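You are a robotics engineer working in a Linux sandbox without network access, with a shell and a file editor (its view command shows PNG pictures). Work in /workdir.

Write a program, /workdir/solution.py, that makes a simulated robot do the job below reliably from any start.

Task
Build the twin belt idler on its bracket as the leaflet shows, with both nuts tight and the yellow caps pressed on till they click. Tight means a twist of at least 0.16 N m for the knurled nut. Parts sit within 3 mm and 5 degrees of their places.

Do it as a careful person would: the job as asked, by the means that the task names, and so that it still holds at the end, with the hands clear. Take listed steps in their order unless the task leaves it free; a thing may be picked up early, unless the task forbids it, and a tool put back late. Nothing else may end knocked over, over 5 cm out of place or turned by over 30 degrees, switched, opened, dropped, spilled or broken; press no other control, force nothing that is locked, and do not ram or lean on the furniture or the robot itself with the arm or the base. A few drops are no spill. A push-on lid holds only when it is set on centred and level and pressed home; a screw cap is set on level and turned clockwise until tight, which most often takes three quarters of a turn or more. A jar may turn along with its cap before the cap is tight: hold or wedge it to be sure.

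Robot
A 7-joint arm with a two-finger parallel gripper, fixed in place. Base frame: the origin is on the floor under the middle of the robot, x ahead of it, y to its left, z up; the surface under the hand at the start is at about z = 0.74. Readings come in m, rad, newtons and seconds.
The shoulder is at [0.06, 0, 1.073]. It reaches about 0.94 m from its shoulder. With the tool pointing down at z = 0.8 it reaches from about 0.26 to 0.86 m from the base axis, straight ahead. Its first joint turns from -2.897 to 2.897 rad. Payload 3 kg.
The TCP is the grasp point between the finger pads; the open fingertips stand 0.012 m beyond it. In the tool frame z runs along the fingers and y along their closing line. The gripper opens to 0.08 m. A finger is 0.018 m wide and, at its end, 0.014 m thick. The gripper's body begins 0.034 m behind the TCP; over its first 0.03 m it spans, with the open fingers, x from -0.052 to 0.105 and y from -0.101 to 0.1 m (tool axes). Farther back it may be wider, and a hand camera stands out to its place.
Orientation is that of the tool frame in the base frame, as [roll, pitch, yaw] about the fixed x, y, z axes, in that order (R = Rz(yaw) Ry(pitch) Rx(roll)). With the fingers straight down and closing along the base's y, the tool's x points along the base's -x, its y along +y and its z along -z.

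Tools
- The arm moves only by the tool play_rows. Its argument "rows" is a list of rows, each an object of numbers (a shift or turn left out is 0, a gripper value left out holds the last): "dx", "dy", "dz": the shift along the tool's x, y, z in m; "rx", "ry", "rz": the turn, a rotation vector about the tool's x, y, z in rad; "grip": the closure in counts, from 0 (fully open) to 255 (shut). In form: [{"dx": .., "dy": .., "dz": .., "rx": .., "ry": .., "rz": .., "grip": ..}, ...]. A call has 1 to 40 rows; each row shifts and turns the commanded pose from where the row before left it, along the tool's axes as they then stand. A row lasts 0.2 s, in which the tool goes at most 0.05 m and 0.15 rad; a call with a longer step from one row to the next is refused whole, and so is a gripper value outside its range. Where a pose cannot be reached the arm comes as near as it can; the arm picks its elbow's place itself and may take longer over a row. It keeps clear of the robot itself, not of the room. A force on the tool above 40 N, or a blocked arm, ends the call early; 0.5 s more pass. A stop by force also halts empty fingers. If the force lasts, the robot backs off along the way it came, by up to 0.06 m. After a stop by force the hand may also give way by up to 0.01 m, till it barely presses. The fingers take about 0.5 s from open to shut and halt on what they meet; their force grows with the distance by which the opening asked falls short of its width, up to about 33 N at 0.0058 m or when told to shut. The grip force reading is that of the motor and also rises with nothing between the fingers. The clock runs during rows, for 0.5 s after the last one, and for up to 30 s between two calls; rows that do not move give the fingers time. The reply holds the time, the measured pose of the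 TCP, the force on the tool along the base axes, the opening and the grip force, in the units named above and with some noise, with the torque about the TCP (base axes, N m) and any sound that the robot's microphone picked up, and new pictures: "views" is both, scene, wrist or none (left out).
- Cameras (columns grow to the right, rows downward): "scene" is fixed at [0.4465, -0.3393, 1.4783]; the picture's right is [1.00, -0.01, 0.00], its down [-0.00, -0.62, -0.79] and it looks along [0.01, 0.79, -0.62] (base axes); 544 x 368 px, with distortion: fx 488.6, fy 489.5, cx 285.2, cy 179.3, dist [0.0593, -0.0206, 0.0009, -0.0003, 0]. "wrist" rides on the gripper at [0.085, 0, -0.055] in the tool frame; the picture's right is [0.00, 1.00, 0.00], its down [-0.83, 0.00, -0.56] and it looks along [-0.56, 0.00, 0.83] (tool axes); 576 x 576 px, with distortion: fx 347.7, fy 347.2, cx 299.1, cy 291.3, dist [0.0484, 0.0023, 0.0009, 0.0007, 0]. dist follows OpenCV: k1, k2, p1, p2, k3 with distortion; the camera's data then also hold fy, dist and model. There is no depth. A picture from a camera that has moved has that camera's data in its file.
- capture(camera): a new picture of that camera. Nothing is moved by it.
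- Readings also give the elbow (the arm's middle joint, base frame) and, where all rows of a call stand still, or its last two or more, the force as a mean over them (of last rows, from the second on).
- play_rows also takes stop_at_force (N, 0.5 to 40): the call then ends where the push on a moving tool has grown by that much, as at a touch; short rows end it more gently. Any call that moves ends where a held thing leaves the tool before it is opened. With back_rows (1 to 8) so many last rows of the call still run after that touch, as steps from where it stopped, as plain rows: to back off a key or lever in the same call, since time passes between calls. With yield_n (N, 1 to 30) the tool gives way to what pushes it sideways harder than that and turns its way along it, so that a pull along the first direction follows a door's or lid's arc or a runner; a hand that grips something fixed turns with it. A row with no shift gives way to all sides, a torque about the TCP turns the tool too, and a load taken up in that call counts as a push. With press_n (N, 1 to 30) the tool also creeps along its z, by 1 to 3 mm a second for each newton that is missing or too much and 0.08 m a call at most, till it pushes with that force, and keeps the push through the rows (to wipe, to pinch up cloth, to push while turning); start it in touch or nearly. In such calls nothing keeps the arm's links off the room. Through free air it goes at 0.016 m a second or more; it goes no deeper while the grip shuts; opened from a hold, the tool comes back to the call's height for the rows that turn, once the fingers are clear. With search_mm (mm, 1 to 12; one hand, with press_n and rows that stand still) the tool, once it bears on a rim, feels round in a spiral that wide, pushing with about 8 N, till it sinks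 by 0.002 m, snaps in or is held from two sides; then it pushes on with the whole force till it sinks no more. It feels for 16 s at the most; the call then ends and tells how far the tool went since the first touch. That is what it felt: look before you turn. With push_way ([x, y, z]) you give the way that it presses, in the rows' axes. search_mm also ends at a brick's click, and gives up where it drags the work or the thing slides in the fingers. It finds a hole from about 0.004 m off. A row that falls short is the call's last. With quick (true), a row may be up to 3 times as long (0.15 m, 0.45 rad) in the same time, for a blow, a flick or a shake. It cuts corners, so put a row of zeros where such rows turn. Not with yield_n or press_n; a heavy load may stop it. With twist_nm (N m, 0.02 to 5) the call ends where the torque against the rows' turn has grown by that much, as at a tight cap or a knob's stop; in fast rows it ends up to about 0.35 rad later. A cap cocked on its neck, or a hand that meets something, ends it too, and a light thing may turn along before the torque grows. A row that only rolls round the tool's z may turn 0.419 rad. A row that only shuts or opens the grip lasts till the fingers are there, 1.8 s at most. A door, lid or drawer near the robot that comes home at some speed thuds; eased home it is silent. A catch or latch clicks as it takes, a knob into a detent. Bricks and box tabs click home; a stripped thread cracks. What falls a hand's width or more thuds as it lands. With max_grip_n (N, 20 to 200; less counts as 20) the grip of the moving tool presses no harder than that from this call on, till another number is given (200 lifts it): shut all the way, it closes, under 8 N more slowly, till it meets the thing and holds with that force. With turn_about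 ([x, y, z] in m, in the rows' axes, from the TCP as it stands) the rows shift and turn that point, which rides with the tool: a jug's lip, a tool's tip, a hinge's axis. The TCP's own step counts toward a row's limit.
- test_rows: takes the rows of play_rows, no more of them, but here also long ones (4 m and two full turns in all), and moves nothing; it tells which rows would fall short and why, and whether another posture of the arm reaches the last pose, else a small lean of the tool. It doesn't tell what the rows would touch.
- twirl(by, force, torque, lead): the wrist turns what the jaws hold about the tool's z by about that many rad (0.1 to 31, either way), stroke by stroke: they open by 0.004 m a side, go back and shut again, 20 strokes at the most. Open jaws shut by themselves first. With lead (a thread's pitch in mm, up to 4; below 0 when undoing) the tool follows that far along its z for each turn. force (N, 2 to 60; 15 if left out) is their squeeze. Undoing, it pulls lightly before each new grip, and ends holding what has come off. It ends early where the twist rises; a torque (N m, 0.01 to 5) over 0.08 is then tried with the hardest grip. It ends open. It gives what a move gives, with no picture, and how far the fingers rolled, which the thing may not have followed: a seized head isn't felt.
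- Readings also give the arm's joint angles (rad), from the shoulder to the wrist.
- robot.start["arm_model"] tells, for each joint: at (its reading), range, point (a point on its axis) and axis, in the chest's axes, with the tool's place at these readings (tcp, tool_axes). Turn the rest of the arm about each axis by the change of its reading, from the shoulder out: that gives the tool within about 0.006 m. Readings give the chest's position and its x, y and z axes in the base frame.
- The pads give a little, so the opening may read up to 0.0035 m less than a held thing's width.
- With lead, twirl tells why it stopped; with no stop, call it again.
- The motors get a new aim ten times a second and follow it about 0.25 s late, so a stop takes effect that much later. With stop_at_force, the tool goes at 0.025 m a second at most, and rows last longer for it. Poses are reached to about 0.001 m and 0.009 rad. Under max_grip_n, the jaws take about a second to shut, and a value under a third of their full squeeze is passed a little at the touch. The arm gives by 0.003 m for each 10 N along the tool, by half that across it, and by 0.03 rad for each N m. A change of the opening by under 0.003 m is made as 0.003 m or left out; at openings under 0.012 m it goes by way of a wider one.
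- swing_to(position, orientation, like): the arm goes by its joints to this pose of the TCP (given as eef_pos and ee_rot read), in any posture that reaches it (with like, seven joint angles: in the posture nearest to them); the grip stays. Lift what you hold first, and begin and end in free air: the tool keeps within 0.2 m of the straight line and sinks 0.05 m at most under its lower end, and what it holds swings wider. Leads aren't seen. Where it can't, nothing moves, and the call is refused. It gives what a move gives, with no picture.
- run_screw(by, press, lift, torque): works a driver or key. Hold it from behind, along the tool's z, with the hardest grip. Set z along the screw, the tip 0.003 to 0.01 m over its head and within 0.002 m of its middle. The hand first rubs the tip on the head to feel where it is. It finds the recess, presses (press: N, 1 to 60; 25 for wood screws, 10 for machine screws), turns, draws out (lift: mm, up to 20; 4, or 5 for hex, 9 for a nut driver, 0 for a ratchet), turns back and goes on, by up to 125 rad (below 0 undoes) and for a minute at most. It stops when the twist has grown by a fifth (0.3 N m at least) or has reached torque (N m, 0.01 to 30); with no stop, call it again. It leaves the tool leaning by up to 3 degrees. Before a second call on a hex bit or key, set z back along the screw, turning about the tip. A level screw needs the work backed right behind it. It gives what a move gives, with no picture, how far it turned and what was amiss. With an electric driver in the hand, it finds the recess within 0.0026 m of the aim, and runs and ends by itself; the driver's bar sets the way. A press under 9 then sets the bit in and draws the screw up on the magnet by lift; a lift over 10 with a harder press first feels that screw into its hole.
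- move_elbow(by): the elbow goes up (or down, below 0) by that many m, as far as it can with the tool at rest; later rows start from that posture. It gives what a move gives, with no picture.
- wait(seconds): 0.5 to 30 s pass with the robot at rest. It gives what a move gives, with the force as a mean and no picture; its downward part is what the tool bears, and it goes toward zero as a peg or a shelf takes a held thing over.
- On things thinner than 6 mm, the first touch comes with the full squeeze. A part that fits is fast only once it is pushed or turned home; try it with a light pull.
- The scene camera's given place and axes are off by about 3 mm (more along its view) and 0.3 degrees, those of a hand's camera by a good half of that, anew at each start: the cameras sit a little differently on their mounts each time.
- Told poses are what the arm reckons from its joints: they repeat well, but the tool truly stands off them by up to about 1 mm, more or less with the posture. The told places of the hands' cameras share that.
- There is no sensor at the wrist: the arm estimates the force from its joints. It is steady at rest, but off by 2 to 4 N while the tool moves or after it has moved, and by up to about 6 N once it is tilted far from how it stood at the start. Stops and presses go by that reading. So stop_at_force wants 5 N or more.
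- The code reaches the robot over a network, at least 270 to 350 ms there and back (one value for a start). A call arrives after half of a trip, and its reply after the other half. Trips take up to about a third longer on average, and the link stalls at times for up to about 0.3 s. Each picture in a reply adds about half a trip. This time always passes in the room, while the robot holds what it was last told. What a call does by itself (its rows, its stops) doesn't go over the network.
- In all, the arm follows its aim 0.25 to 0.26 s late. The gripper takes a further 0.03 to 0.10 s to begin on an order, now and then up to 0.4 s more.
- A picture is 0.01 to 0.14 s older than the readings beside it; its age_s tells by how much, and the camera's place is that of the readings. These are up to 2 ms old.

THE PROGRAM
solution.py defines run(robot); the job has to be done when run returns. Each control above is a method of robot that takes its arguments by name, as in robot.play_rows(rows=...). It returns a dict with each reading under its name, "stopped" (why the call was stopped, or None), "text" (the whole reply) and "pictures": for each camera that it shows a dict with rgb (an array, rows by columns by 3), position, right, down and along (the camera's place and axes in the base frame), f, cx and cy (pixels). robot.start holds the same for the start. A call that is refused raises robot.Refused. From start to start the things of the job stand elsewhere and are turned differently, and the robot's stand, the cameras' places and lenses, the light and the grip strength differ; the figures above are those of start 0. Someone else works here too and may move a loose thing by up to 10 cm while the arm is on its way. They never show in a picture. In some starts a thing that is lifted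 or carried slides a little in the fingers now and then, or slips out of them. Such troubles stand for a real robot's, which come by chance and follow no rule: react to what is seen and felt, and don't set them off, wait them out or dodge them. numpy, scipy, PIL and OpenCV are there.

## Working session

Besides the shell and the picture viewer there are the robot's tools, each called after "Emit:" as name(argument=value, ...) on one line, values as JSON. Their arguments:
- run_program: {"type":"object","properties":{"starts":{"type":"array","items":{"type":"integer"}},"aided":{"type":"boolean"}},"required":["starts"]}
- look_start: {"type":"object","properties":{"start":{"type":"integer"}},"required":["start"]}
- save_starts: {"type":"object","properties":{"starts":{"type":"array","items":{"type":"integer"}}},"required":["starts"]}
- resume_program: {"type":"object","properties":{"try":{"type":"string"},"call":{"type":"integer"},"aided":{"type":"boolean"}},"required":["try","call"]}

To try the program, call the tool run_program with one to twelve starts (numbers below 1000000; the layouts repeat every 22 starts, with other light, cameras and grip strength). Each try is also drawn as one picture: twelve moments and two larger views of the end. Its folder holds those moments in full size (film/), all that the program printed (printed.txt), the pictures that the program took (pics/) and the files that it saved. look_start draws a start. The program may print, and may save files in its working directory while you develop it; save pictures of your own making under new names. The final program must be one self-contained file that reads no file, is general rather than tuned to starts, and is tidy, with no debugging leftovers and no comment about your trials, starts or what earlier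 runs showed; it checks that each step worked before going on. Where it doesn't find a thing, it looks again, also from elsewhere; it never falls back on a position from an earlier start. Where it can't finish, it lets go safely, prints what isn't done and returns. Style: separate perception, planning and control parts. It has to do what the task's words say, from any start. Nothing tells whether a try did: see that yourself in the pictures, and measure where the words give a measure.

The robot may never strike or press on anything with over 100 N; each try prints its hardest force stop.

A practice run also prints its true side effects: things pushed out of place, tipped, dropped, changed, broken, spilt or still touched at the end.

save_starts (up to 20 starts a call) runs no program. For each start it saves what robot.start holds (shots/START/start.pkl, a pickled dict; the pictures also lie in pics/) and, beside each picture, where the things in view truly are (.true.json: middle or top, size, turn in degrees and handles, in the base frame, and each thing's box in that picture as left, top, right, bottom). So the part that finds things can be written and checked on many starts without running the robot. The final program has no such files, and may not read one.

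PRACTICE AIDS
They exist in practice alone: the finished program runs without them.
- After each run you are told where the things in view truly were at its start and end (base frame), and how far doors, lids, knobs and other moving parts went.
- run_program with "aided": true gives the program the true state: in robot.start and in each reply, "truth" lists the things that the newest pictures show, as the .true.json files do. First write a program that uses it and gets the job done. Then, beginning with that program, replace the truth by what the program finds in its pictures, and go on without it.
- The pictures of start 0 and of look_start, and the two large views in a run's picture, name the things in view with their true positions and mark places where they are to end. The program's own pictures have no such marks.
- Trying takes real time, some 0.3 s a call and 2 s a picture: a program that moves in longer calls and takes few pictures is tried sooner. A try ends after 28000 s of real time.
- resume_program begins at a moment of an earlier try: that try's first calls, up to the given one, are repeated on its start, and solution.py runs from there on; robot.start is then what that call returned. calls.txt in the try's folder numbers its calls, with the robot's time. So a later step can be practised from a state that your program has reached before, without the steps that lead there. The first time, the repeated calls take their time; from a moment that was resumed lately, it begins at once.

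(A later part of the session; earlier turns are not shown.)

```bash
cd /workdir && cat src/00_model.py
```

```text
"""Build the twin belt idler on its bracket, in the order of the leaflet.

The file has five parts: the model (what the things and the hand measure),
perception, planning, control, and the job that ties them together.
Lengths are in metres and angles in radians.
"""
from dataclasses import dataclass, field, replace
from functools import cached_property
from itertools import product

import cv2
import numpy as np
from scipy.optimize import least_squares
from scipy.spatial.transform import Rotation

# =============================================================================
# Model
# =============================================================================

MM = 0.001
UP = np.array([0.0, 0.0, 1.0])
ROUGH_TABLE_Z = 0.74
CARD_HEIGHT = 8 * MM

# The bracket's frame: origin in the middle of the plate's top, x away from the
# label, y to the left of someone who reads it.
PLATE_HEIGHT = 22 * MM
PLATE_HALF = np.array([32, 114.1]) * MM
FIXTURE_HEIGHT = 6 * MM
FIXTURE_HALF = np.array([52, 134]) * MM
SLABS = (PLATE_HALF, 0.0), (FIXTURE_HALF, FIXTURE_HEIGHT - PLATE_HEIGHT)    # with the heights of their tops
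HOLE_Y, HOLE_RADIUS = 94 * MM, 10.2 * MM
STUD_Y, STUD_RADIUS, STUD_TOP = 42 * MM, 6 * MM, 76 * MM
LEFT, RIGHT = 1, -1


def unit(v):
    return v / np.linalg.norm(v, axis=-1, keepdims=True)


def turn(vector):
    """The rotation matrix of a rotation vector."""
    return Rotation.from_rotvec(vector).as_matrix()


def wrap(angle):
    return (angle + np.pi) % (2 * np.pi) - np.pi


def level(angle):
    """The level unit vector that has this bearing."""
    return np.array([np.cos(angle), np.sin(angle), 0.0])


def lattice(*ticks):
    """All the points that have these coordinates."""
    return np.stack(np.meshgrid(*ticks, indexing="ij"), -1).reshape(-1, len(ticks))


@dataclass(frozen=True)
class Bracket:
    origin: np.ndarray
    yaw: float

    def point(self, x, y, z=0.0):
        return self.origin + turn(self.yaw * UP) @ [x, y, z]

    @property
    def table_z(self):
        return self.origin[2] - PLATE_HEIGHT

    @cached_property
    def surface(self):
        """Points all over the tops of the plate and of the fixture under it."""
        tops = [lattice(*(np.linspace(-half, half, round(half / (3 * MM))) for half in halves), [z])
                for halves, z in SLABS]
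        return self.origin + np.vstack(tops) @ turn(self.yaw * UP).T


@dataclass(frozen=True, eq=False)
class Kind:
    """A kind of round part, standing the right way up."""
    name: str
    colour: str
    drums: np.ndarray   # (radius, bottom, top) of each cylinder it is made of, from the foot up
    rims: np.ndarray    # (radius, height) of each circle that shows on its top, the outermost first
    bore: float         # radius of the hole in its top
    hold: float         # height of the fingers' lowest edge above its foot

    @property
    def height(self):
        return self.drums[-1, 2]

    @property
    def radius(self):
        return self.drums[:, 0].max()

    @property
    def width(self):
        """Its width where it is gripped."""
        return 2 * self.drums[-1, 0]

    @cached_property
    def surface(self):
        return np.vstack([drum_surface(*drum) for drum in self.drums])


def drum_surface(radius, bottom, top):
    """Points all over a cylinder's side and top."""
    rings = [(radius, z) for z in np.linspace(bottom, top, 2 + int((top - bottom) / (6 * MM)))]
    rings += [(inner, top) for inner in np.arange(radius - 5 * MM, 0, -5 * MM)]
    return np.array([r * level(angle) + z * UP for r, z in rings for angle in np.arange(16) * np.pi / 8])


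def kind_in_mm(name, colour, drums, rims, bore, hold):
    return Kind(name, colour, np.array(drums) * MM, np.array(rims) * MM, bore * MM, hold * MM)


MOUNT = kind_in_mm("rubber mount", "black", [(9.3, 0, 12), (15, 12, 21)], [(14.9, 20.7), (7.1, 21)], 6.2, 10)
LINER = kind_in_mm("liner", "yellow", [(5.5, 0, 18), (11, 18, 26)], [(10.8, 25.7), (3.9, 24.9)], 3.9, 15)
SPACER = kind_in_mm("spacer", "yellow", [(12, 0, 10)], [(12, 9.6), (6.3, 9.5)], 6.3, 2.5)
BEARING = kind_in_mm("bearing", "red", [(16, 0, 10)], [(16, 9.5), (13.7, 9.6), (8.9, 9.7), (6.3, 9.5)], 6.3, 2.5)
TUBE = kind_in_mm("tube", "steel", [(9, 0, 14)], [(9, 13.6), (6.3, 13.5)], 6.3, 4)
PLAIN_PULLEY = kind_in_mm("plain pulley", "steel", [(28, 0, 32)], [(28, 31.6), (16.2, 31)], 16.2, 21)
RIBBED_PULLEY = kind_in_mm("ribbed pulley", "black", [(28, 0, 3), (26, 3, 29), (28, 29, 32)],
                           [(28, 31.6), (16.2, 31)], 16.2, 21)
SHIELD = kind_in_mm("shield", "steel", [(23, 0, 2), (12, 2.7, 10)], [(12, 9.6), (6.3, 9.5)], 6.3, 4.5)
NUT = kind_in_mm("nut", "black", [(15, 1.2, 12)], [(14.9, 11.3), (5.3, 11.4)], 5.3, 3)
CAP = kind_in_mm("cap", "yellow", [(9, 0, 15)], [(9, 12.7), (6.9, 15)], 0, 5)
KINDS = (MOUNT, LINER, SPACER, BEARING, TUBE, PLAIN_PULLEY, RIBBED_PULLEY, SHIELD, NUT, CAP)
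REVERSIBLE = (SPACER, BEARING, TUBE, PLAIN_PULLEY, RIBBED_PULLEY, NUT)     # the same either way up


@dataclass(frozen=True, eq=False)
class Part:
    kind: Kind
    foot: np.ndarray    # the middle of its underside
    score: float = 1.0  # how well pictures bear it out
    looks: int = 0      # how many pictures show it
    axes: np.ndarray = field(default_factory=lambda: np.eye(3))
    among: tuple = ()   # drums on the same axis that hide some of it
    squash: float = 0.0  # the share by which a grip narrows it along its y

    @classmethod
    def around(cls, kind, middle, axis):
        """The part that has its middle there and its top towards axis."""
        axes = turn(np.arccos(np.clip(axis[2], -1, 1)) * level(np.arctan2(axis[1], axis[0]) + np.pi / 2))
        return cls(kind, middle - kind.height / 2 * axis, axes=axes)

    def placed(self, points):
        return self.foot + points @ self.axes.T

    @property
    def middle(self):
        return self.placed(self.kind.height / 2 * UP)

    @property
    def axis(self):
        return self.axes[:, 2]

    @property
    def tilt(self):
        return np.arccos(np.clip(self.axis[2], -1, 1))

    @property
    def surface(self):
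        return self.placed(self.kind.surface)

    @property
    def lowest(self):
        return self.surface[:, 2].min()


@dataclass(frozen=True)
class Step:
    """A part and its seat on the bracket."""
    kind: Kind
    y: float
    seat: float         # height of its foot above the plate once it is fitted
    entry: float        # height at which its foot meets the stud or the hole

    def __str__(self):
        return f"{'left' if self.y > 0 else 'right'} {self.kind.name}"


# The leaflet's steps.
STEPS = [Step(kind, side * y, seat * MM, entry * MM) for left, right, y, seat, entry in [
    (MOUNT, MOUNT, HOLE_Y, -12, 0), (LINER, LINER, HOLE_Y, -9, 9),
    (SPACER, SPACER, STUD_Y, 0, 76), (BEARING, BEARING, STUD_Y, 10, 76), (TUBE, TUBE, STUD_Y, 20, 76),
    (PLAIN_PULLEY, RIBBED_PULLEY, STUD_Y, 11, 76), (BEARING, BEARING, STUD_Y, 34, 76),
    (SHIELD, SHIELD, STUD_Y, 44, 76), (NUT, NUT, STUD_Y, 54.5, 76), (CAP, CAP, STUD_Y, 66.5, 76),
] for kind, side in ((left, LEFT), (right, RIGHT))]
UNFASTENED = {NUT: 65.1 * MM, CAP: 70 * MM}     # heights of their feet when they are just set on
THREAD_ANGLE = 12 * np.pi                       # from there to the nut's seat
THREAD_LEAD = 1.5 * MM / (2 * np.pi)
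TIGHT = 0.16                                    # N m

LEAFLET_WIDTH, LEAFLET_HEIGHT, LEAFLET_SLOPE = 0.43, 0.28, 0.33


@dataclass(frozen=True)
class Leaflet:
    foot: np.ndarray    # the middle of its lower edge
    yaw: float          # the bearing it leans back to

    @cached_property
    def surface(self):
        half = LEAFLET_WIDTH / 2 + 10 * MM
        paper = lattice([0.0], np.arange(-half, half, 8 * MM), np.arange(0, LEAFLET_HEIGHT, 8 * MM))
        paper[:, 0] += LEAFLET_SLOPE * paper[:, 2]
        return self.foot + paper @ turn(self.yaw * UP).T


SHOULDER = np.array([0.06, 0.0, 1.073])
FULL_OPENING, FINGER_TIP, FINGER_HALF_WIDTH = 80 * MM, 12 * MM, 9 * MM


def bearing(point):
    """The bearing of a point from the shoulder."""
    return np.arctan2(point[1] - SHOULDER[1], point[0] - SHOULDER[0])


def distance(point):
    """The level distance of a point from the shoulder."""
    return np.linalg.norm((point - SHOULDER)[:2])


def finger_boxes(opening):
    """Both fingers as (low corner, high corner) boxes in the tool's frame."""
    one = np.array([[(-9, 0, -6), (9, 15, 12)], [(-10, 6, -15), (10, 22, -6)], [(-10, 10, -34), (10, 28, -15)]]) * MM
    one = one + [0, opening / 2, 0]
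    return np.vstack([one, np.sort(one * [1, -1, 1], axis=1)])


# The gripper's body in two tiers, its plug, the camera, the camera's stalk and the wrist.
BODY_BOXES = np.array([[(-23, -101, -60), (23, 101, -34)], [(-32, -104, -100), (32, 104, -60)],
                       [(-53, -16, -81), (-29, 16, -44)], [(73, -13, -84), (110, 13, -49)],
                       [(30, -8, -100), (80, 8, -66)], [(-50, -50, -300), (50, 50, -100)]]) * MM


@dataclass(frozen=True)
class Pose:
    """A pose of the hand with its closing line level.

    heading is the bearing of the camera's side of the hand, counted on past a
    full turn as the wrist winds up; a positive lean lifts that side.
    """
    tcp: np.ndarray
    heading: float
    lean: float = 0.0

    @property
    def axes(self):
        return turn(self.heading * UP) @ turn([0, -self.lean, 0]) @ np.diag([1.0, -1.0, -1.0])

    def shifted(self, by):
        return replace(self, tcp=self.tcp + by)

    def at_height(self, z):
        return replace(self, tcp=np.r_[self.tcp[:2], z])
```

```bash
cd /workdir && cat src/30_plan.py
```

```text
# =============================================================================
# Planning
# =============================================================================

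class Trouble(Exception):
    """A step did not work out; it may on another go."""


class Impasse(Exception):
    """The job cannot go on."""


JAW_ROOM = 12 * MM                      # how much wider than a part the fingers open
HOVER = 50 * MM                         # how far above a grasp the hand stops to look
TRAVEL_HEIGHT = STUD_TOP + 18 * MM      # of the lowest point of hand and load, above the plate
WIND_LEAST, WIND_MOST = 1.3, 6.8        # the range of the heading, counted from the arm's bearing
LEANS = -0.5, 0.9                       # the range of the lean with the fingers at the table
UPPER_ARM, FOREARM, WRIST_OFFSET, WRIST_TO_TCP = 0.3266, 0.3928, 0.088, 0.207
WRIST_BACKBEND = 0.25                   # how far the hand may bend back from the line of the forearm


def pinch_point(lean):
    """The point between the pads, near their lower corner, at which parts are gripped; in the tool's frame."""
    return np.array([-5 * lean, 0, 8]) * MM


def finger_depth(lean):
    """How far the fingers' lowest edge is below the TCP."""
    return FINGER_HALF_WIDTH * abs(np.sin(lean)) + FINGER_TIP * np.cos(lean)


def easy_wind(lean):
    """The heading, counted from the arm's bearing, that has the wrist on the robot's side."""
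    return 2 * np.pi if lean > 0.15 else np.pi


@dataclass(frozen=True)
class Hold:
    """How a part sits in the hand: its foot in the tool's frame, and the lean that has it upright."""
    kind: Kind
    foot: np.ndarray
    lean: float

    @classmethod
    def planned(cls, kind, lean, height=None):
        """The hold that has the fingers' lowest edge at the part's usual height, or at this one."""
        axes = Pose(np.zeros(3), 0.0, lean).axes
        foot = np.r_[(axes @ pinch_point(lean))[:2], -finger_depth(lean) - (height or kind.hold)]
        return cls(kind, foot @ axes, lean)

    @classmethod
    def measured(cls, part, tcp, axes):
        up = part.axis @ axes
        return cls(part.kind, (part.foot - tcp) @ axes, np.arctan2(up[0], -up[2]))

    def pose(self, foot, heading):
        """The pose that has the part upright with its foot at this point."""
        pose = Pose(foot, heading, self.lean)
        return pose.shifted(-pose.axes @ self.foot)

    def part(self, tcp, axes):
        return Part(self.kind, tcp + axes @ self.foot, axes=axes @ Pose(tcp, 0.0, self.lean).axes.T)


def hang(pose, hold):
    """How far the lowest point of the fingers and their load is below the TCP."""
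    return max(finger_depth(pose.lean), pose.tcp[2] - hold.part(pose.tcp, pose.axes).lowest if hold else 0.0)


def steps_through(poses, most_shift, most_turn):
    """Evenly spaced poses that lead from the first pose through the others."""
    steps = []
    for a, b in zip(poses, poses[1:]):
        shift, swing, tip = b.tcp - a.tcp, b.heading - a.heading, b.lean - a.lean
        count = int(np.ceil(max(np.linalg.norm(shift) / most_shift, np.hypot(swing, tip) / most_turn)))
        steps += [Pose(a.tcp + t * shift, a.heading + t * swing, a.lean + t * tip)
                  for t in np.arange(1, count + 1) / max(count, 1)]
    return steps or [poses[-1]]


def reachable(pose):
    """Whether the arm gets there without being stretched out or bending its wrist back too far."""
    fingers, flange = pose.axes[:, 2], pose.tcp - WRIST_TO_TCP * pose.axes[:, 2] - SHOULDER
    along, across = flange @ fingers, np.linalg.norm(np.cross(flange, fingers)) - WRIST_OFFSET
    span = np.hypot(along, across)
    if span > UPPER_ARM + FOREARM - 12 * MM:
        return False
    forearm = np.arccos((span ** 2 + FOREARM ** 2 - UPPER_ARM ** 2) / (2 * span * FOREARM))
    return forearm - np.arctan2(across, along) < WRIST_BACKBEND


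def clearance(pose, opening, obstacles):
    """The distance from the hand to the nearest of these points, counted up to 2 cm."""
    local = (obstacles - pose.tcp) @ pose.axes
    local = local[(abs(local[:, 0] - 0.03) < 0.1) & (abs(local[:, 1]) < 0.125) & (local[:, 2] < 0.032)][:, None]
    low, high = np.vstack([BODY_BOXES, finger_boxes(opening)]).swapaxes(0, 1)
    return np.linalg.norm(local - np.clip(local, low, high), axis=2).min(initial=0.02)


def crowding(pose, kind, obstacles):
    """A cost that grows as the hand, open round such a part, gets near to things; infinite where it cannot be."""
    room = clearance(pose, kind.width + JAW_ROOM, obstacles) if reachable(pose) else 0.0
    return max(0.0, 2 - room / (4 * MM)) ** 2 if room > MM else np.inf


def lookout(point, height, aside=0.0):
    """An upright pose at that height above a point, from which the hand's camera shows it."""
    towards = bearing(point)
    return Pose(point + height * UP - 0.45 * height * level(towards) + aside * level(towards + np.pi / 2), towards + np.pi)


class Bench:
    """What stands where, and the poses and ways that keep the hand clear of it."""

    def __init__(self, bracket, leaflet):
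        self.bracket, self.leaflet, self.cards = bracket, leaflet, np.zeros((0, 3))
        self.loose, self.done = [], []

    @property
    def floors(self):
        return self.bracket.table_z + CARD_HEIGHT, self.bracket.table_z

    def place(self, reach, angle):
        """The point of the table at this distance from the shoulder and this angle from the bracket."""
        return np.r_[SHOULDER[:2], self.bracket.table_z] + reach * level(bearing(self.bracket.origin) + angle)

    def lacks(self, kind):
        needed = sum(step.kind is kind for step in STEPS if step not in self.done)
        return sum(part.kind is kind for part in self.loose) < needed

    def may_stand(self, points):
        """Whether these points are off the fixture and not behind the leaflet."""
        free = (abs((points - self.bracket.origin) @ turn(self.bracket.yaw * UP))[..., :2] > FIXTURE_HALF).any(-1)
        if self.leaflet:
            behind, aside, _ = ((points - self.leaflet.foot) @ turn(self.leaflet.yaw * UP)).T
            free &= (behind < 0) | (abs(aside) > LEAFLET_WIDTH / 2 + 0.3 * behind)
        return free

    def may_lie(self, part):
        """Whether a stray part would be on top of whatever else is there."""
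        cover = (self.obstacles(over=part.middle[2] - 5 * MM) - part.middle)[:, :2]
        corners = lattice([-3, 3], [-3, 3]) * MM
        buried = all((np.linalg.norm(cover - corner, axis=1) < 4.5 * MM).any() for corner in corners)
        local = (part.surface - self.bracket.origin) @ turn(self.bracket.yaw * UP)
        sunk = any(((abs(local[:, :2]) < halves - 3 * MM).all(1) & (local[:, 2] < top - 3 * MM)).any()
                   for halves, top in [*SLABS, (np.inf, -PLATE_HEIGHT)])
        return not buried and not sunk and 0.42 < distance(part.middle) < 0.9

    def standing(self, part):
        """The part set true on the table or a card, if that is how it stands."""
        for floor in self.floors:
            if part.tilt < 0.12 and abs(part.foot[2] - floor) < 2.5 * MM and self.may_stand(part.foot):
                return Part(part.kind, np.r_[part.middle[:2], floor])
        return None

    def seated(self, step, bracket=None):
        """A step's part on its seat."""
        among = [drum + np.array([0, 1, 1]) * (other.seat - step.seat)
                 for other in self.done if other.y == step.y and other != step for drum in other.kind.drums]
        if abs(step.y) == STUD_Y:
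            among.append((STUD_RADIUS, -step.seat, STUD_TOP - step.seat))
        return Part(step.kind, (bracket or self.bracket).point(0, step.y, step.seat), among=tuple(among))

    def built(self):
        """The surfaces of the studs and of the parts fitted so far."""
        studs = [self.bracket.point(0, side * STUD_Y) + drum_surface(STUD_RADIUS, 0, STUD_TOP) for side in (LEFT, RIGHT)]
        return studs + [self.seated(step).surface for step in self.done]

    def obstacles(self, over=None):
        """Points all over what the hand could meet above this height, which is the cards' unless it is given."""
        surfaces = [self.bracket.surface, self.cards, *self.built(), *(part.surface for part in self.loose)]
        if self.leaflet:
            surfaces.append(self.leaflet.surface - 4 * MM * level(self.leaflet.yaw))
        points = np.vstack(surfaces).astype(np.float32)
        return points[points[:, 2] > (self.floors[0] if over is None else over) + 3 * MM]

    def best_heading(self, hold, feet, obstacles):
        """(cost, heading) of the best way to hold the part at all these places."""
        towards = bearing(feet[0])
        best = np.inf, towards + easy_wind(hold.lean)
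        for swing in sorted(np.arange(-60, 61) * 0.1, key=abs):
            cost, wind = abs(swing), easy_wind(hold.lean) + swing
            if cost < best[0] and WIND_LEAST < wind < WIND_MOST:
                cost += sum(crowding(hold.pose(foot, towards + wind), hold.kind, obstacles) for foot in feet)
                best = min(best, (cost, towards + wind))
        return best

    def release_height(self, step, hold, heading):
        """How far down the part's foot can be taken before the hand would meet something."""
        lowest, obstacles = UNFASTENED.get(step.kind, step.seat), self.obstacles()
        for height in np.arange(step.entry, lowest - MM / 2, -MM):
            pose = hold.pose(self.bracket.point(0, step.y, height - MM), heading)
            if min(clearance(pose, hold.kind.width + room, obstacles) for room in (0, JAW_ROOM)) < 1.5 * MM:
                return height
        return lowest

    def place_heading(self, step, hold):
        """(cost, heading) for fitting the held part."""
        lowest = step.seat if abs(step.y) == HOLE_Y else max(step.seat, 42 * MM)
        feet = [self.bracket.point(0, step.y, z) for z in (lowest + 9 * MM, step.entry + 15 * MM)]
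        return self.best_heading(hold, feet, self.obstacles())

    def grasp(self, part, step):
        """The pose in which to grip a standing part so that it can also be fitted, if there is one."""
        obstacles, best = self.obstacles(over=part.foot[2]), (np.inf, None)
        leans = (0.6, 0.7, 0.45, 0.3, 0.0) if abs(step.y) == HOLE_Y else (0.0, 0.25, 0.4, 0.55, 0.7)
        for rank, lean in enumerate(leans):
            if 2 * rank < best[0]:
                hold = Hold.planned(part.kind, lean)
                cost, heading = self.best_heading(hold, [part.foot, part.foot + HOVER * UP], obstacles)
                cost += 2 * rank + self.place_heading(step, hold)[0]
                if cost < best[0]:
                    best = cost, hold.pose(part.foot, heading)
        return best[1]

    def rescue(self, part):
        """The pose in which to grip a stray part so that leaning the hand sets it most nearly upright, if any."""
        obstacles, best = np.vstack([self.obstacles(over=part.lowest), part.surface]), (np.inf, None)
        waist = part.placed((part.kind.hold + part.kind.height) / 2 * UP)
        for wind, lean in product(np.arange(WIND_LEAST, WIND_MOST, 0.1), np.linspace(*LEANS, 11)):
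            pose = Pose(waist, bearing(waist) + wind, lean)
            askew = abs(part.axis @ pose.axes[:, 1])
            if askew < 0.3:
                pose = pose.shifted(-pose.axes @ pinch_point(lean))
                pose = pose.at_height(max(pose.tcp[2], part.lowest + 2 * MM + finger_depth(lean)))
                upright = Hold.measured(part, pose.tcp, pose.axes).lean
                cost = 12 * abs(upright - np.clip(upright, *LEANS)) + 6 * askew + abs(lean) + abs(upright)
                cost += 0.2 * abs(wind - easy_wind(lean))
                if cost < best[0]:
                    cost += sum(crowding(pose.shifted(z * UP), part.kind, obstacles) for z in (0, HOVER, 0.11))
                    best = min(best, (cost, pose), key=lambda option: option[0])
        return best[1]

    def parking(self, hold):
        """The pose that sets a held part down on the free table before the bracket, as nearly upright as may be."""
        obstacles = self.obstacles(over=self.bracket.table_z)
        spot = max((self.place(distance(self.bracket.origin) - 0.14, angle) for angle in np.arange(-0.2, 0.21, 0.05)),
                   key=lambda point: np.linalg.norm(obstacles - point, axis=1).min())
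        leaning = Hold(hold.kind, np.zeros(3), np.clip(hold.lean, *LEANS))
        tcp = spot + (hang(leaning.pose(spot, 0.0), hold) + 0.5 * MM) * UP
        heading = self.best_heading(leaning, [tcp, tcp + (PLATE_HEIGHT + TRAVEL_HEIGHT) * UP], obstacles)[1]
        return leaning.pose(tcp, heading)

    def pushing(self, step, bracket):
        """The pose that has the fingertips on the top of the step's part, or as far down as the hand can go."""
        hold = Hold.planned(step.kind, 0.6 if abs(step.y) == HOLE_Y else 0.0, step.kind.height)
        heading = self.place_heading(step, hold)[1]
        return hold.pose(bracket.point(0, step.y, self.release_height(step, hold, heading)), heading)

    def stroke(self, tcp, opening):
        """The widest range of headings through which the upright hand can roll here."""
        obstacles, ends = self.obstacles(), []
        for way, limit in ((-1, WIND_LEAST + 0.1), (1, 2 * np.pi)):
            wind = np.pi
            while way * (limit - wind) > 0 and clearance(Pose(tcp, bearing(tcp) + wind + 0.1 * way), opening, obstacles) > 4 * MM:
                wind += 0.1 * way
            ends.append(bearing(tcp) + wind)
        return ends

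    def raised(self, pose, hold=None):
        """The pose lifted so that the hand and its load are above the studs."""
        return pose.at_height(max(pose.tcp[2], self.bracket.origin[2] + TRAVEL_HEIGHT + hang(pose, hold)))

    def route(self, start, goal, opening, hold=None):
        """Up, across and down; by way of the robot's side of the table where the straight way is not clear."""
        up, over, obstacles = self.raised(start, hold), self.raised(goal, hold), self.obstacles()

        def room(poses):
            return min(clearance(pose, opening, obstacles) if reachable(pose) else 0.0 for pose in poses)

        if clearance(goal, opening, obstacles) == 0:
            raise Trouble("there is no room for the hand")
        options, enough = [], min(12 * MM, room([up, over]) - MM)
        for back in (0.0, 0.05, 0.1, 0.15):
            way = [up, *(pose.shifted(-back * level(bearing(pose.tcp))) for pose in (up, over)), over]
            options.append((room(steps_through(way, 0.02, 0.12)), way))
            if options[-1][0] >= enough:
                break
        return max(options, key=lambda option: option[0])[1] + [goal]
```

```bash
cd /workdir && cat src/10_view.py
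```

```text
# =============================================================================
# Perception
# =============================================================================

WHITE = 200.0


class View:
    """A picture and its camera. mount corrects the camera's told place and axes."""

    def __init__(self, picture, mount=np.zeros(6)):
        self.rgb = picture["rgb"].astype(np.float32)
        self.rgb *= WHITE / max(np.percentile(self.rgb.mean(2), 97), 60.0)
        self.matrix = np.array([[picture["f"], 0, picture["cx"]],
                                [0, picture.get("fy", picture["f"]), picture["cy"]], [0, 0, 1.0]])
        self.distortion = np.array(picture.get("dist", np.zeros(5)), float)
        left, _, right = np.linalg.svd(np.column_stack([picture[k] for k in ("right", "down", "along")]))
        self.told_eye, self.told_axes = np.array(picture["position"], float), left @ right
        self.hidden = np.zeros(self.rgb.shape[:2], np.uint8)
        self.remount(mount)

    @cached_property
    def grain(self):
        return edge_grain(self.rgb)

    def remount(self, mount):
        self.eye = self.told_eye + self.told_axes @ mount[:3]
        self.axes = self.told_axes @ turn(mount[3:])
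        return self

    def project(self, points):
        local = (points - self.eye) @ self.axes
        depth = np.maximum(local[..., 2], 0.01)
        x, y = local[..., 0] / depth, local[..., 1] / depth
        k1, k2, p1, p2, k3 = self.distortion
        r2 = np.minimum(x * x + y * y, 2.0)
        gain = 1 + r2 * (k1 + r2 * (k2 + r2 * k3))
        bent = np.stack([x * gain + 2 * p1 * x * y + p2 * (r2 + 2 * x * x),
                         y * gain + 2 * p2 * x * y + p1 * (r2 + 2 * y * y)], -1)
        return bent * self.matrix.diagonal()[:2] + self.matrix[:2, 2]

    def on_plane(self, pixels, z):
        """Where the rays of these pixels meet the level plane at height z."""
        flat = cv2.undistortPoints(np.array(pixels, float).reshape(-1, 1, 2), self.matrix, self.distortion)
        rays = np.c_[flat[:, 0], np.ones(len(flat))] @ self.axes.T
        return self.eye + rays * ((z - self.eye[2]) / np.minimum(rays[:, 2], -0.05))[:, None]

    def contains(self, pixels, margin=3):
        size = np.array(self.rgb.shape[1::-1])
        return ((pixels > margin) & (pixels < size - 1 - margin)).all(-1)

    def hide(self, corners):
        """Mark what a convex body with these corners covers."""
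        hull = cv2.convexHull(self.project(corners).round().astype(np.int32))
        cv2.fillConvexPoly(self.hidden, hull, 1)
        cv2.polylines(self.hidden, [hull], True, 1, 5)

    def hide_fingers(self, tcp, axes, opening):
        for box in finger_boxes(opening):
            self.hide(tcp + lattice(*box.T) @ axes.T)

    def explain(self, outlines):
        """Take these known outlines, and all long straight edges, out of what the picture offers for matching."""
        edges = cv2.Canny(cv2.convertScaleAbs(cv2.GaussianBlur(self.rgb, (0, 0), 0.8)), 25, 60)
        straight = cv2.HoughLinesP(edges, 1, np.pi / 360, 45, minLineLength=70, maxLineGap=3)
        dashes = [] if straight is None else list(straight.reshape(-1, 2, 2))
        for points, tangents in outlines:
            ends = [self.project(points + end * tangents) for end in (-2 * MM, 2 * MM)]
            dashes += list(np.stack(ends, 1).round().astype(np.int32))
        self.grain[cv2.polylines(np.zeros_like(self.hidden), dashes, False, 1, 3) > 0] = 0

    def sees(self, points):
        pixels = self.project(points)
        return self.contains(pixels) & (sample(self.hidden, pixels, cv2.INTER_NEAREST) == 0)

    def trace(self, points, tangents):
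        """The pixels of points on curves, and the curves' unit normals in the picture."""
        pixels = self.project(points)
        along = unit(self.project(points + 0.1 * MM * tangents) - pixels + 1e-9)
        return pixels, along[..., ::-1] * [1, -1]

    def nearest_edges(self, points, tangents, reach):
        """Search across the curves for edges: their pixels, their normals, and which were found."""
        pixels, normals = self.trace(points, tangents)
        offsets = np.arange(-reach - 1, reach + 1.01, 0.25)
        across = pixels[:, None] + offsets[:, None] * normals[:, None]
        along = (normals[:, ::-1] * [1, -1])[:, None]
        profile = np.mean([sample(self.rgb, across + s * along, cv2.INTER_CUBIC) for s in (-1.5, -0.5, 0.5, 1.5)], 0)
        slope = np.linalg.norm(profile[:, 8:] - profile[:, :-8], axis=2)
        before, here, after, offsets = slope[:, :-2], slope[:, 1:-1], slope[:, 2:], offsets[5:-5]
        merit = ((here >= before) & (here >= after) & (here > 8)) * np.sqrt(here) * np.exp(-(offsets / reach) ** 2)
        best = np.arange(len(pixels)), merit.argmax(1)
        bend = before[best] - 2 * here[best] + after[best] - 1e-6
        shift = offsets[best[1]] + 0.125 * np.clip((before[best] - after[best]) / bend, -1, 1)
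        return pixels + shift[:, None] * normals, normals, (merit[best] > 0) & self.contains(pixels, reach + 2)

    def misfit(self, points, edges):
        """How many pixels these points lie off the edges that were found for them."""
        pixels, normals, found = edges
        return ((self.project(points) - pixels) * normals).sum(1)[found]


def sample(image, pixels, interpolation=cv2.INTER_LINEAR):
    """The picture's values at an array of pixels of any shape."""
    flat = pixels.reshape(-1, 2).astype(np.float32)
    grid = np.resize(flat, (len(flat) // 1024 + 1, 1024, 2))
    values = cv2.remap(image, grid, None, interpolation).reshape(grid.size // 2, -1)
    return values[:len(flat)].reshape(pixels.shape[:-1] + image.shape[2:])


def is_red(rgb):
    red, green, blue = np.moveaxis(rgb, -1, 0)
    return (red > 1.35 * green + 6) & (red > 1.25 * blue + 6) & (green - blue < 0.4 * (red - blue))


def is_yellow(rgb):
    red, green, blue = np.moveaxis(rgb, -1, 0)
    return (green > 1.25 * blue + 8) & (red > 0.9 * green) & (green - blue > 0.45 * (red - blue))


def is_black(rgb):
    return rgb.max(-1) < 0.42 * WHITE


def is_steel(rgb):
    return (rgb.min(-1) > 0.3 * WHITE) & (rgb.max(-1) < 1.35 * rgb.min(-1))


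def is_table(rgb):
    return rgb[..., 2] > 1.3 * rgb[..., 0]


COLOURS = {"red": is_red, "yellow": is_yellow, "black": is_black, "steel": is_steel}


def circle(radius, z, count, centre=(0.0, 0.0)):
    """Points and tangents of a level circle."""
    angle = (np.arange(count) + 0.5) * 2 * np.pi / count
    cos, sin = np.cos(angle), np.sin(angle)
    return np.c_[centre[0] + radius * cos, centre[1] + radius * sin, np.full(count, z)], np.c_[-sin, cos, 0 * cos]


def line(start, end, count):
    """Points and tangents of a straight line."""
    start, end = np.array(start, float), np.array(end, float)
    return start + np.outer((np.arange(count) + 0.5) / count, end - start), np.tile(unit(end - start), (count, 1))


def joined(curves):
    return tuple(np.vstack(column) for column in zip(*curves))


# ----- the bracket -----------------------------------------------------------

def spot_brackets(view):
    """Red patches that may be the fixture, as (rough bracket, whether it is seen whole); likeliest first."""
    smooth = cv2.GaussianBlur(view.rgb, (0, 0), 0.8)
    red = is_red(smooth)
    count, labels = cv2.connectedComponents(cv2.dilate(red.astype(np.uint8), np.ones((5, 5))))
    yellow = np.argwhere(is_yellow(smooth))[:, ::-1]
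    plate_z = ROUGH_TABLE_Z + PLATE_HEIGHT
    yellow = view.on_plane(yellow, plate_z) if len(yellow) else np.zeros((0, 3))
    spots = []
    for label in range(1, count):
        pixels = np.argwhere(red & (labels == label))[:, ::-1]
        if len(pixels) < 60:
            continue
        centre, size, angle = cv2.minAreaRect(view.on_plane(pixels, ROUGH_TABLE_Z + FIXTURE_HEIGHT)[:, :2].astype(np.float32))
        origin, yaw = np.r_[centre, plate_z], np.radians(angle) + (np.pi / 2 if size[0] > size[1] else 0)
        local = (yellow - origin) @ turn(yaw * UP)
        tag = local[(abs(local[:, 0]) < 45 * MM) & (abs(local[:, 1]) < 35 * MM), 0]
        if len(tag) > 8 and np.median(tag) > 0:
            yaw += np.pi
        error = abs(np.sort(size) - 2 * FIXTURE_HALF).max() + (0.05 if len(tag) <= 8 else 0)
        if 0.08 < max(size) < 0.4 and 0.3 < np.linalg.norm(centre) < 1.0:
            spots.append((error, Bracket(origin, yaw)))
    return [(bracket, error < 20 * MM) for error, bracket in sorted(spots, key=lambda spot: spot[0])]


def _plate_curves():
    x, y = PLATE_HALF
    return joined([line([x, -y, 0], [x, y, 0], 40), line([-x, -y, 0], [-x, y, 0], 40),
                   line([-x, y, 0], [x, y, 0], 20), line([-x, -y, 0], [x, -y, 0], 20),
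                   line([-17.8 * MM, -29 * MM, 0], [-17.8 * MM, 29 * MM, 0], 12),
                   line([-31 * MM, 30.1 * MM, 0], [-19 * MM, 30.1 * MM, 0], 5),
                   line([-31 * MM, -30.1 * MM, 0], [-19 * MM, -30.1 * MM, 0], 5),
                   circle(HOLE_RADIUS, 0, 24, (0, HOLE_Y)), circle(HOLE_RADIUS, 0, 24, (0, -HOLE_Y))])


PLATE_CURVES = _plate_curves()


def plate_outline(bracket):
    """The edges of the plate's top, its label and its holes."""
    axes = turn(bracket.yaw * UP)
    return bracket.origin + PLATE_CURVES[0] @ axes.T, PLATE_CURVES[1] @ axes.T


def softened(misfit, scale):
    """Residuals whose squares add up to a Cauchy loss, so that stray edges count little."""
    return np.sign(misfit) * scale * np.sqrt(np.log1p((misfit / scale) ** 2))


def fit_bracket(view, guess, spread, reaches):
    """Fit the plate to one picture. Gives the bracket and the share of its visible edges that match."""
    spread = np.array([spread, spread, spread, 8 * spread])
    step, bracket = np.zeros(4), guess

    def moved(step):
        return Bracket(guess.origin + step[:3] * spread[:3], guess.yaw + step[3] * spread[3])

    for reach in reaches:
        points, tangents = plate_outline(bracket)
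        seen = view.sees(points)
        if seen.sum() < 20:
            return guess, 0.0
        edges = view.nearest_edges(points[seen], tangents[seen], reach)
        step = least_squares(lambda s: np.r_[softened(view.misfit(plate_outline(moved(s))[0][seen], edges),
                                                      reach / 5), 0.7 * s], step).x
        bracket = moved(step)
    return bracket, (abs(view.misfit(plate_outline(bracket)[0][seen], edges)) < 0.7).sum() / seen.sum()


def calibrate(sightings):
    """The hand camera's mount that makes all (view, bracket) sightings agree, and that bracket."""
    measured = []
    for view, bracket in sightings:
        points, tangents = plate_outline(bracket)
        seen = view.sees(points)
        measured.append((view, seen, view.nearest_edges(points[seen], tangents[seen], 2.5)))

    def residuals(x, scale):
        points = plate_outline(Bracket(x[6:9], x[9]))[0]
        misfits = [view.remount(x[:6]).misfit(points[seen], edges) for view, seen, edges in measured]
        return np.r_[softened(np.concatenate(misfits), scale), x[:3] / MM, x[3:6] / 0.002]

    x = np.r_[np.zeros(6), sightings[0][1].origin, sightings[0][1].yaw]
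    for scale in (5.0, 0.5):
        x = least_squares(residuals, x, x_scale=MM, args=(scale,)).x
    return x[:6], Bracket(x[6:9], x[9]), np.median(abs(residuals(x, 5.0)))
```

```bash
cd /workdir && cat src/20_parts.py
```

```text
# ----- the leaflet and the cards ---------------------------------------------

def find_leaflet(views, bracket):
    """The leaflet's foot is the line behind the bracket along which the table gives way to white paper."""
    cell, reach = 4 * MM, 0.45
    along, behind = np.arange(-reach, reach, cell), np.arange(0.04, 0.3, cell)
    span, best = round(LEAFLET_WIDTH / cell), (0.0, None)
    for yaw in bracket.yaw + np.radians(np.arange(-30, 31)):
        grid = (bracket.point(0, 0, -PLATE_HEIGHT) + behind[:, None, None] * level(yaw)
                + along[:, None] * level(yaw + np.pi / 2))
        votes, looks = 0.0, 1e-6
        for view in views:
            paper, seen = sample(view.rgb, view.project(grid))[..., 0] > 0.58 * WHITE, view.sees(grid)
            seen = seen[2:] & seen[:-2]
            votes, looks = votes + (seen & paper[2:] & ~paper[:-2]), looks + seen
        share = cv2.blur(votes / looks, (span, 1), borderType=cv2.BORDER_CONSTANT)
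        i, j = np.unravel_index(share.argmax(), share.shape)
        if share[i, j] > best[0]:
            best = share[i, j], Leaflet(grid[i + 1, j], yaw)
    return best[1] if best[0] > 0.35 else None


def find_cards(views, bracket):
    """Points all over the kits' cards: the places at their height where no picture shows the table."""
    ticks = np.arange(-0.55, 0.55, 6 * MM)
    grid = bracket.point(0, 0, CARD_HEIGHT - PLATE_HEIGHT) + lattice(ticks, ticks, [0.0]).reshape(len(ticks), -1, 3)
    seen = np.array([view.sees(grid) for view in views])
    table = np.array([is_table(sample(cv2.blur(view.rgb, (3, 3)), view.project(grid))) for view in views])
    raised = (seen.any(0) & ~(seen & table).any(0)).astype(np.uint8)
    return grid[cv2.morphologyEx(raised, cv2.MORPH_OPEN, np.ones((3, 3))) > 0]


# ----- the loose parts -------------------------------------------------------

CHAMFER, CAP_SOCKET = 0.5 * MM, 5.3 * MM


def part_outline(part, eye, flank_points=5):
    """Points and tangents of the edges that an eye sees of a part, in the part's own frame."""
    kind, eye = part.kind, (eye - part.foot) @ part.axes
    brim = kind.rims[:, 1].min()
    if kind in REVERSIBLE and eye[2] < 0:
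        points, tangents = part_outline(Part(kind, np.zeros(3)), kind.height * UP - eye, flank_points)
        return kind.height * UP - points, tangents
    curves = [circle(radius, z, 40) for radius, z in [*kind.rims, (kind.bore or CAP_SOCKET, CHAMFER)]]
    away, towards = np.hypot(*eye[:2]), np.arctan2(eye[1], eye[0])
    for radius, bottom, top in kind.drums:
        if top - bottom > 2.5 * MM:
            curves.append(circle(radius, bottom + CHAMFER, 40))
        if top < kind.height:
            curves.append(circle(radius, top, 40))
        if away > radius and top - bottom > 5 * MM:
            for side in (LEFT, RIGHT):
                flank = radius * level(towards + side * np.arccos(radius / away))
                curves.append(line(flank + bottom * UP, flank + min(top, brim) * UP, flank_points))
    points, tangents = joined(curves)
    x, y, z = (points + np.arange(1, 60, 1.5)[:, None, None] * MM * unit(eye - points)).T
    off_axis = np.hypot(x, y)
    walls = [(kind.bore + 0.1 * MM, radius, bottom, min(top, brim)) for radius, bottom, top in kind.drums]
    covered = np.any([(off_axis >= inner) & (off_axis < outer - 0.2 * MM) & (z > bottom) & (z < top)
                      for inner, outer, bottom, top in walls + [(0.0, *drum) for drum in part.among]], (0, 2))
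    return points[~covered] * [1 + 0.6 * part.squash, 1 - part.squash, 1], tangents[~covered]


def placed_outline(part, eye):
    """The same edges in the base frame, thinned out so that the eye sees their points evenly spread."""
    points, tangents = part_outline(part, eye, 12)
    points, ray = part.placed(points), unit(part.middle - eye)
    across = np.linalg.svd(ray[None])[2][1:].T
    cells = np.floor((points - part.middle) @ across / (part.kind.radius / 7))
    kept = np.unique(cells @ [1, 1000], return_index=True)[1]
    return points[kept], tangents[kept] @ part.axes.T


def leeway(shifts, tilts=(0.0, 0.0), axes=np.eye(3)):
    """How far a part may be off, as rows of (shift, turn): in mm along the axes, and about the first two."""
    return np.block([[(axes * shifts * MM).T, np.zeros((3, 3))], [np.zeros((2, 3)), (axes[:, :2] * tilts).T]])


ON_ITS_FLOOR, ON_ITS_STUD, ANYHOW = leeway((3, 3, 0.3)), leeway((0.5, 0.5, 2)), leeway((3, 3, 3), (0.2, 0.2))
LEVEL_WAYS = np.eye(3)[:2]


def shifts_along(ways, reach, pitch=0.3 * MM):
    """A grid of shifts along these ways."""
    return lattice(*[np.arange(-reach, reach, pitch)] * len(ways)) @ ways


def agreement(view, part, shifts):
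    """For each shift of the part, how well the picture's edges agree with its outline, in all directions; at most 1."""
    points, tangents = placed_outline(part, view.eye)
    seen = view.sees(points)
    if seen.mean() < 0.5:
        return np.zeros(len(shifts))
    expected = doubled(*view.trace(points[seen], tangents[seen])[1].T)
    matches = (sample(view.grain, view.project(points[seen] + shifts[:, None])) * expected).sum(2)
    one_sided = np.linalg.norm(matches @ (expected - expected.mean(0)), axis=1) / seen.sum()
    return (matches.mean(1) - 0.5 * one_sided) * variety(expected)


def variety(grain):
    """1 for edges that run in all directions, down to 0 for parallel ones."""
    return min(1.0, 2.2 * (1 - np.linalg.norm(grain.mean(0))))


def likeliest(parts, count=None):
    return sorted(parts, key=lambda part: -part.score)[:count]


def best_shifted(views, part, shifts):
    """The part at the shift that agrees best with the pictures; small shifts are preferred."""
    scores, lengths = np.mean([agreement(view, part, shifts) for view in views], 0), np.linalg.norm(shifts, axis=1)
    best = np.argmax(scores - 0.1 * lengths / lengths.max())
    return replace(part, foot=part.foot + shifts[best], score=scores[best])


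def fit_part(views, guess, freedoms, reaches):
    """Fit a part to pictures, searching ever more narrowly for its edges."""
    outlines = [part_outline(guess, view.eye) for view in views]
    middle = guess.kind.height / 2 * UP

    def moved(step):
        change = step @ freedoms
        axes = turn(change[3:]) @ guess.axes
        return replace(guess, foot=guess.placed(middle) + change[:3] - axes @ middle, axes=axes)

    def residuals(step, measured, scale):
        part = moved(step)
        misfits = [view.misfit(part.placed(points), edges) for view, points, edges in measured]
        return np.r_[softened(np.concatenate(misfits), scale), step]

    step, part = np.zeros(len(freedoms)), guess
    for reach in reaches:
        measured = []
        for view, (points, tangents) in zip(views, outlines):
            seen = view.sees(part.placed(points))
            if seen.mean() > 0.5:
                edges = view.nearest_edges(part.placed(points[seen]), tangents[seen] @ part.axes.T, reach)
                measured.append((view, points[seen], edges))
        if not measured:
            return replace(guess, score=0.0, looks=0)
        step = least_squares(residuals, step, args=(measured, reach / 4), ftol=1e-3).x
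        part = moved(step)
    return replace(part, score=np.mean([likeness(view, part) for view, _, _ in measured]), looks=len(measured))


def pixels_apart(view, part, other):
    """How far the outlines of two fits of one part lie apart in the picture."""
    points = part_outline(part, view.eye)[0]
    return np.linalg.norm(view.project(part.placed(points)) - view.project(other.placed(points)), axis=1).mean()


def likeness(view, part):
    """How well the picture's edges and colour bear out the part, from 0 to 1."""
    kind, facing = part.kind, unit(view.eye - part.middle) @ part.axis

    def colours(points):
        return sample(view.rgb, view.project(points[view.sees(points)]))

    radii = [(kind.width / 2 + kind.bore) / 2] if kind.bore else np.array([1, 3, 5] if facing > 0 else [3, 6.5, 7.5]) * MM
    face = colours(part.placed(joined(circle(radius, kind.height * (facing > 0), 24) for radius in radii)[0]))
    if len(face) < 6:
        return 0.0
    hollow = np.percentile(face[:, 0], 10) < 0.7 * np.median(face[:, 0])
    if kind is CAP and abs(facing) > 0.4 and hollow == (facing > 0):
        return 0.0
    coloured = COLOURS[kind.colour](face if part.tilt < 1 or kind is BEARING else colours(part.surface))
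    return max(agreement(view, part, np.zeros((1, 3)))[0], 0.0) * min(1.0, 2 * coloured.mean())


def doubled(x, y):
    """Vectors with twice the angle, so that an edge counts the same whichever side is the darker."""
    return np.stack([x * x - y * y, 2 * x * y], -1)


def edge_grain(rgb):
    """The doubled direction of the edge at each pixel; its length goes from 0 to 1 with the edge's contrast."""
    tone = cv2.GaussianBlur(np.sqrt(rgb), (0, 0), 0.8)
    dx, dy = (cv2.Scharr(tone, cv2.CV_32F, *order) / 32 for order in ((1, 0), (0, 1)))
    return doubled(dx, dy).sum(2) / ((dx * dx + dy * dy).sum(2) + 0.03)[..., None]


def spot_tops(view, floor):
    """(kind, pixel) for each place where the picture shows the rings and the colour of that kind's top."""
    cell = (view.eye[2] - floor) / 280
    ticks = np.arange(-320, 320) * cell
    grid = view.on_plane([view.matrix[:2, 2]], floor) + np.dstack([*np.meshgrid(ticks, ticks), 0 * np.outer(ticks, ticks)])
    pixels = view.project(grid)
    plan = sample(view.rgb, pixels)
    grain = edge_grain(plan) * view.sees(grid)[..., None]

    def along_ring(image, radius, weight=lambda x, y: 1.0):
        x, y = np.meshgrid(*[np.arange(-round(radius) - 2, round(radius) + 3.0)] * 2)
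        ring = np.maximum(0, 1 - abs(np.hypot(x, y) - radius))
        return cv2.filter2D(image.astype(np.float32), -1, ring * weight(x / radius, y / radius) / ring.sum())

    def roundness(radius):
        return sum(along_ring(grain[..., i], radius, lambda x, y: doubled(x, y)[..., i]) for i in (0, 1))

    spots = []
    for kind in KINDS:
        scale = (view.eye[2] - floor) / (view.eye[2] - floor - kind.height) / cell
        radii = [kind.radius - CHAMFER] if kind is CAP else kind.rims[:, 0]
        colour = along_ring(COLOURS[kind.colour](plan), scale * (kind.width / 2 + kind.bore) / 2)
        score = np.mean([roundness(scale * radius) for radius in radii], 0) * np.minimum(1, 2 * colour)
        peaks = (score == cv2.dilate(score, np.ones((15, 15)))) & (score > 0.3)
        spots += [(kind, pixel) for pixel in pixels[peaks][np.argsort(-score[peaks])[:10]]]
    return spots


def card_round(view, point, radius):
    """Whether a kit's white card, rather than the table, shows on a circle round the point."""
    ring = circle(radius, point[2], 24, point)[0]
    colours = sample(view.rgb, view.project(ring[view.sees(ring)]))
    return is_steel(colours).sum() >= is_table(colours).sum()


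def find_parts(views, floors, may_stand):
    """The upright parts in these pictures. Where two claim the same pixels, the better match has them."""
    claims = []
    for view in views:
        for kind, pixel in spot_tops(view, floors[0]):
            on_card, on_table = (view.on_plane([pixel], floor + kind.height)[0] - kind.height * UP for floor in floors)
            guess = Part(kind, on_card if card_round(view, on_card, kind.radius + 6 * MM) else on_table)
            known = any(claim.kind is kind and np.linalg.norm(claim.foot - guess.foot) < 2 * MM for claim in claims)
            if not known and may_stand(guess.foot) and likeness(view, guess) > 0.3:
                claims.append(fit_part(views, guess, ON_ITS_FLOOR, (3, 2)))
    parts = []
    for claim in likeliest(claims):
        if claim.score > 0.45 and not any(overlap(views, claim, part) for part in parts):
            parts.append(claim)
    return parts


def overlap(views, claim, part):
    """Whether two parts would stand in each other, or a view shows the claim's top within the part."""
    top = claim.placed(claim.kind.height * UP)
    for view in views:
        hull = cv2.convexHull(view.project(part.surface).astype(np.float32))
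        if view.sees(top[None])[0] and cv2.pointPolygonTest(hull, tuple(map(float, view.project(top))), False) > 0:
            return True
    return np.linalg.norm((claim.foot - part.foot)[:2]) < 0.8 * (claim.kind.radius + part.kind.radius)


# ----- parts that have strayed -----------------------------------------------

def directions(count):
    """Unit vectors spread evenly over the sphere, from straight up to straight down."""
    return [np.sqrt(1 - z * z) * level(2.39996 * i) + z * UP for i, z in enumerate(np.linspace(1, -1, count))]


def ways_to_lie(kind):
    """The directions that a part's axis may have."""
    return [axis for axis in directions(140) if axis[2] > -0.1 or kind not in REVERSIBLE]


def spot_strays(view, kind, point):
    """Ways for a part to lie near the point and at its height, matched tile by tile against the picture."""
    tile, guesses = 96, []
    grain, colour = cv2.GaussianBlur(view.grain, (0, 0), 1.0), COLOURS[kind.colour](view.rgb).astype(np.float32)
    for centre in product(*(range(tile // 2, size, tile) for size in view.rgb.shape[1::-1])):
        middle = view.on_plane([centre], point[2])[0]
        if np.linalg.norm(middle - point) > 0.22:
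            continue
        half = int(abs(view.project(middle + kind.radius * np.array(directions(20))) - centre).max() * 1.6) + 2
        window = np.dstack(np.meshgrid(*[np.arange(tile + 2 * half) - tile // 2 - half] * 2)) + centre
        patch = sample(grain, window) * (sample(view.hidden, window) == 0)[..., None]
        coloured = np.minimum(1, 8 * cv2.blur(sample(colour, window), (half, half))[half:-half, half:-half])
        in_tile = []
        for axis in ways_to_lie(kind) if coloured.max() > 0.5 else ():
            part = Part.around(kind, middle, axis)
            pixels, normals = view.trace(*placed_outline(part, view.eye))
            if variety(doubled(*normals.T)) < 1:
                continue
            stencil = np.zeros((2 * half + 1, 2 * half + 1, 2), np.float32)
            cells = np.clip((pixels - centre).round().astype(int) + half, 0, 2 * half)
            np.add.at(stencil, tuple(cells.T[::-1]), doubled(*normals.T) / len(pixels))
            _, score, _, peak = cv2.minMaxLoc(cv2.matchTemplate(patch, stencil, cv2.TM_CCORR) * coloured)
            found = view.on_plane([window[peak[1] + half, peak[0] + half]], point[2])[0]
            in_tile.append(replace(Part.around(kind, found, axis), score=score))
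        guesses += likeliest(in_tile, 8)
    return likeliest(guesses, 32)


def closeness(view, part):
    """The share of the part's outline that has an edge of the picture right on it."""
    points, tangents = placed_outline(part, view.eye)
    return (abs(view.misfit(points, view.nearest_edges(points, tangents, 2))) < 0.8).sum() / len(points)


def fit_stray(views, guess, freedoms):
    """Fit a rough guess. Its score also counts how closely the edges lie, since shading can mimic an outline."""
    part = fit_part(views, fit_part(views, guess, freedoms, (3,)), freedoms, (2, 2))
    close = [closeness(view, part) for view in views if view.sees(part.surface).mean() > 0.5]
    return replace(part, score=(part.score + min(np.mean(close), 2 * part.score)) / 2 if len(close) > 1 else 0.0)


def find_stray(views, kind, point, may_lie):
    """The best match in the pictures for a part near a point of the table that may lie in any way, on anything."""
    def fitted(guesses):
        return list(filter(may_lie, (fit_stray(views, guess, ANYHOW) for guess in guesses)))

    def evidence(part):
        """A match counts more where its outline is long and where the part would rest on flat ground."""
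        length = sum(len(placed_outline(part, view.eye)[0]) for view in views)
        return part.score * length ** 0.3 * (1.12 if abs(np.sin(2 * part.tilt)) < 0.25 else 1.0)

    guesses = []
    for view in views:
        for guess in spot_strays(view, kind, point + 20 * MM * UP):
            ray = view.eye - guess.middle
            guesses.append(best_shifted(views, guess, np.outer(np.arange(-17, 65, 1.5) * MM, ray / ray[2])))
    fits = fitted(likeliest(filter(may_lie, guesses), 10))
    if not fits:
        return None
    middle, shifts = max(fits, key=evidence).middle, shifts_along(np.eye(3), 9 * MM, 1.5 * MM)
    turned = [best_shifted(views, Part.around(kind, middle, axis), shifts) for axis in ways_to_lie(kind)]
    of_each_tilt = [max(turned[i:i + 12], key=evidence) for i in range(0, len(turned), 12)]
    best, upright = max(fits + fitted(of_each_tilt), key=evidence), fit_stray(views, turned[0], leeway((3, 3, 3)))
    return upright if evidence(upright) > 0.95 * evidence(best) else best
```

```bash
cd /workdir && ls runs | tail -8 && grep -n "TROUBLE\|TAKE" runs/024_start8/log.txt | tail -30
```

```text
022_start124
023_start1
023_start2
023_start5
024_start3
024_start6
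024_start7
024_start8
12:TAKE left rubber mount [0.7816 0.4074 0.7491] lean 0.6 wind 6.28
21:TROUBLE 
27:TAKE left rubber mount [0.7822 0.4087 0.7492] lean 0.6 wind 6.28
45:TAKE left liner [ 0.841  -0.3342  0.7491] lean 0.6 wind 6.28
54:TROUBLE 
98:TAKE left liner [ 0.7813 -0.3414  0.7491] lean 0.6 wind 6.28
116:TAKE left spacer [0.6313 0.4754 0.7492] lean 0.0 wind 3.14
118:TROUBLE the arm did not get there (out of reach)
126:TROUBLE the arm did not get there (out of reach)
134:TROUBLE the arm did not get there (out of reach)
142:TROUBLE the arm did not get there (out of reach)
150:TROUBLE the arm did not get there (out of reach)
158:TROUBLE the arm did not get there (out of reach)
```

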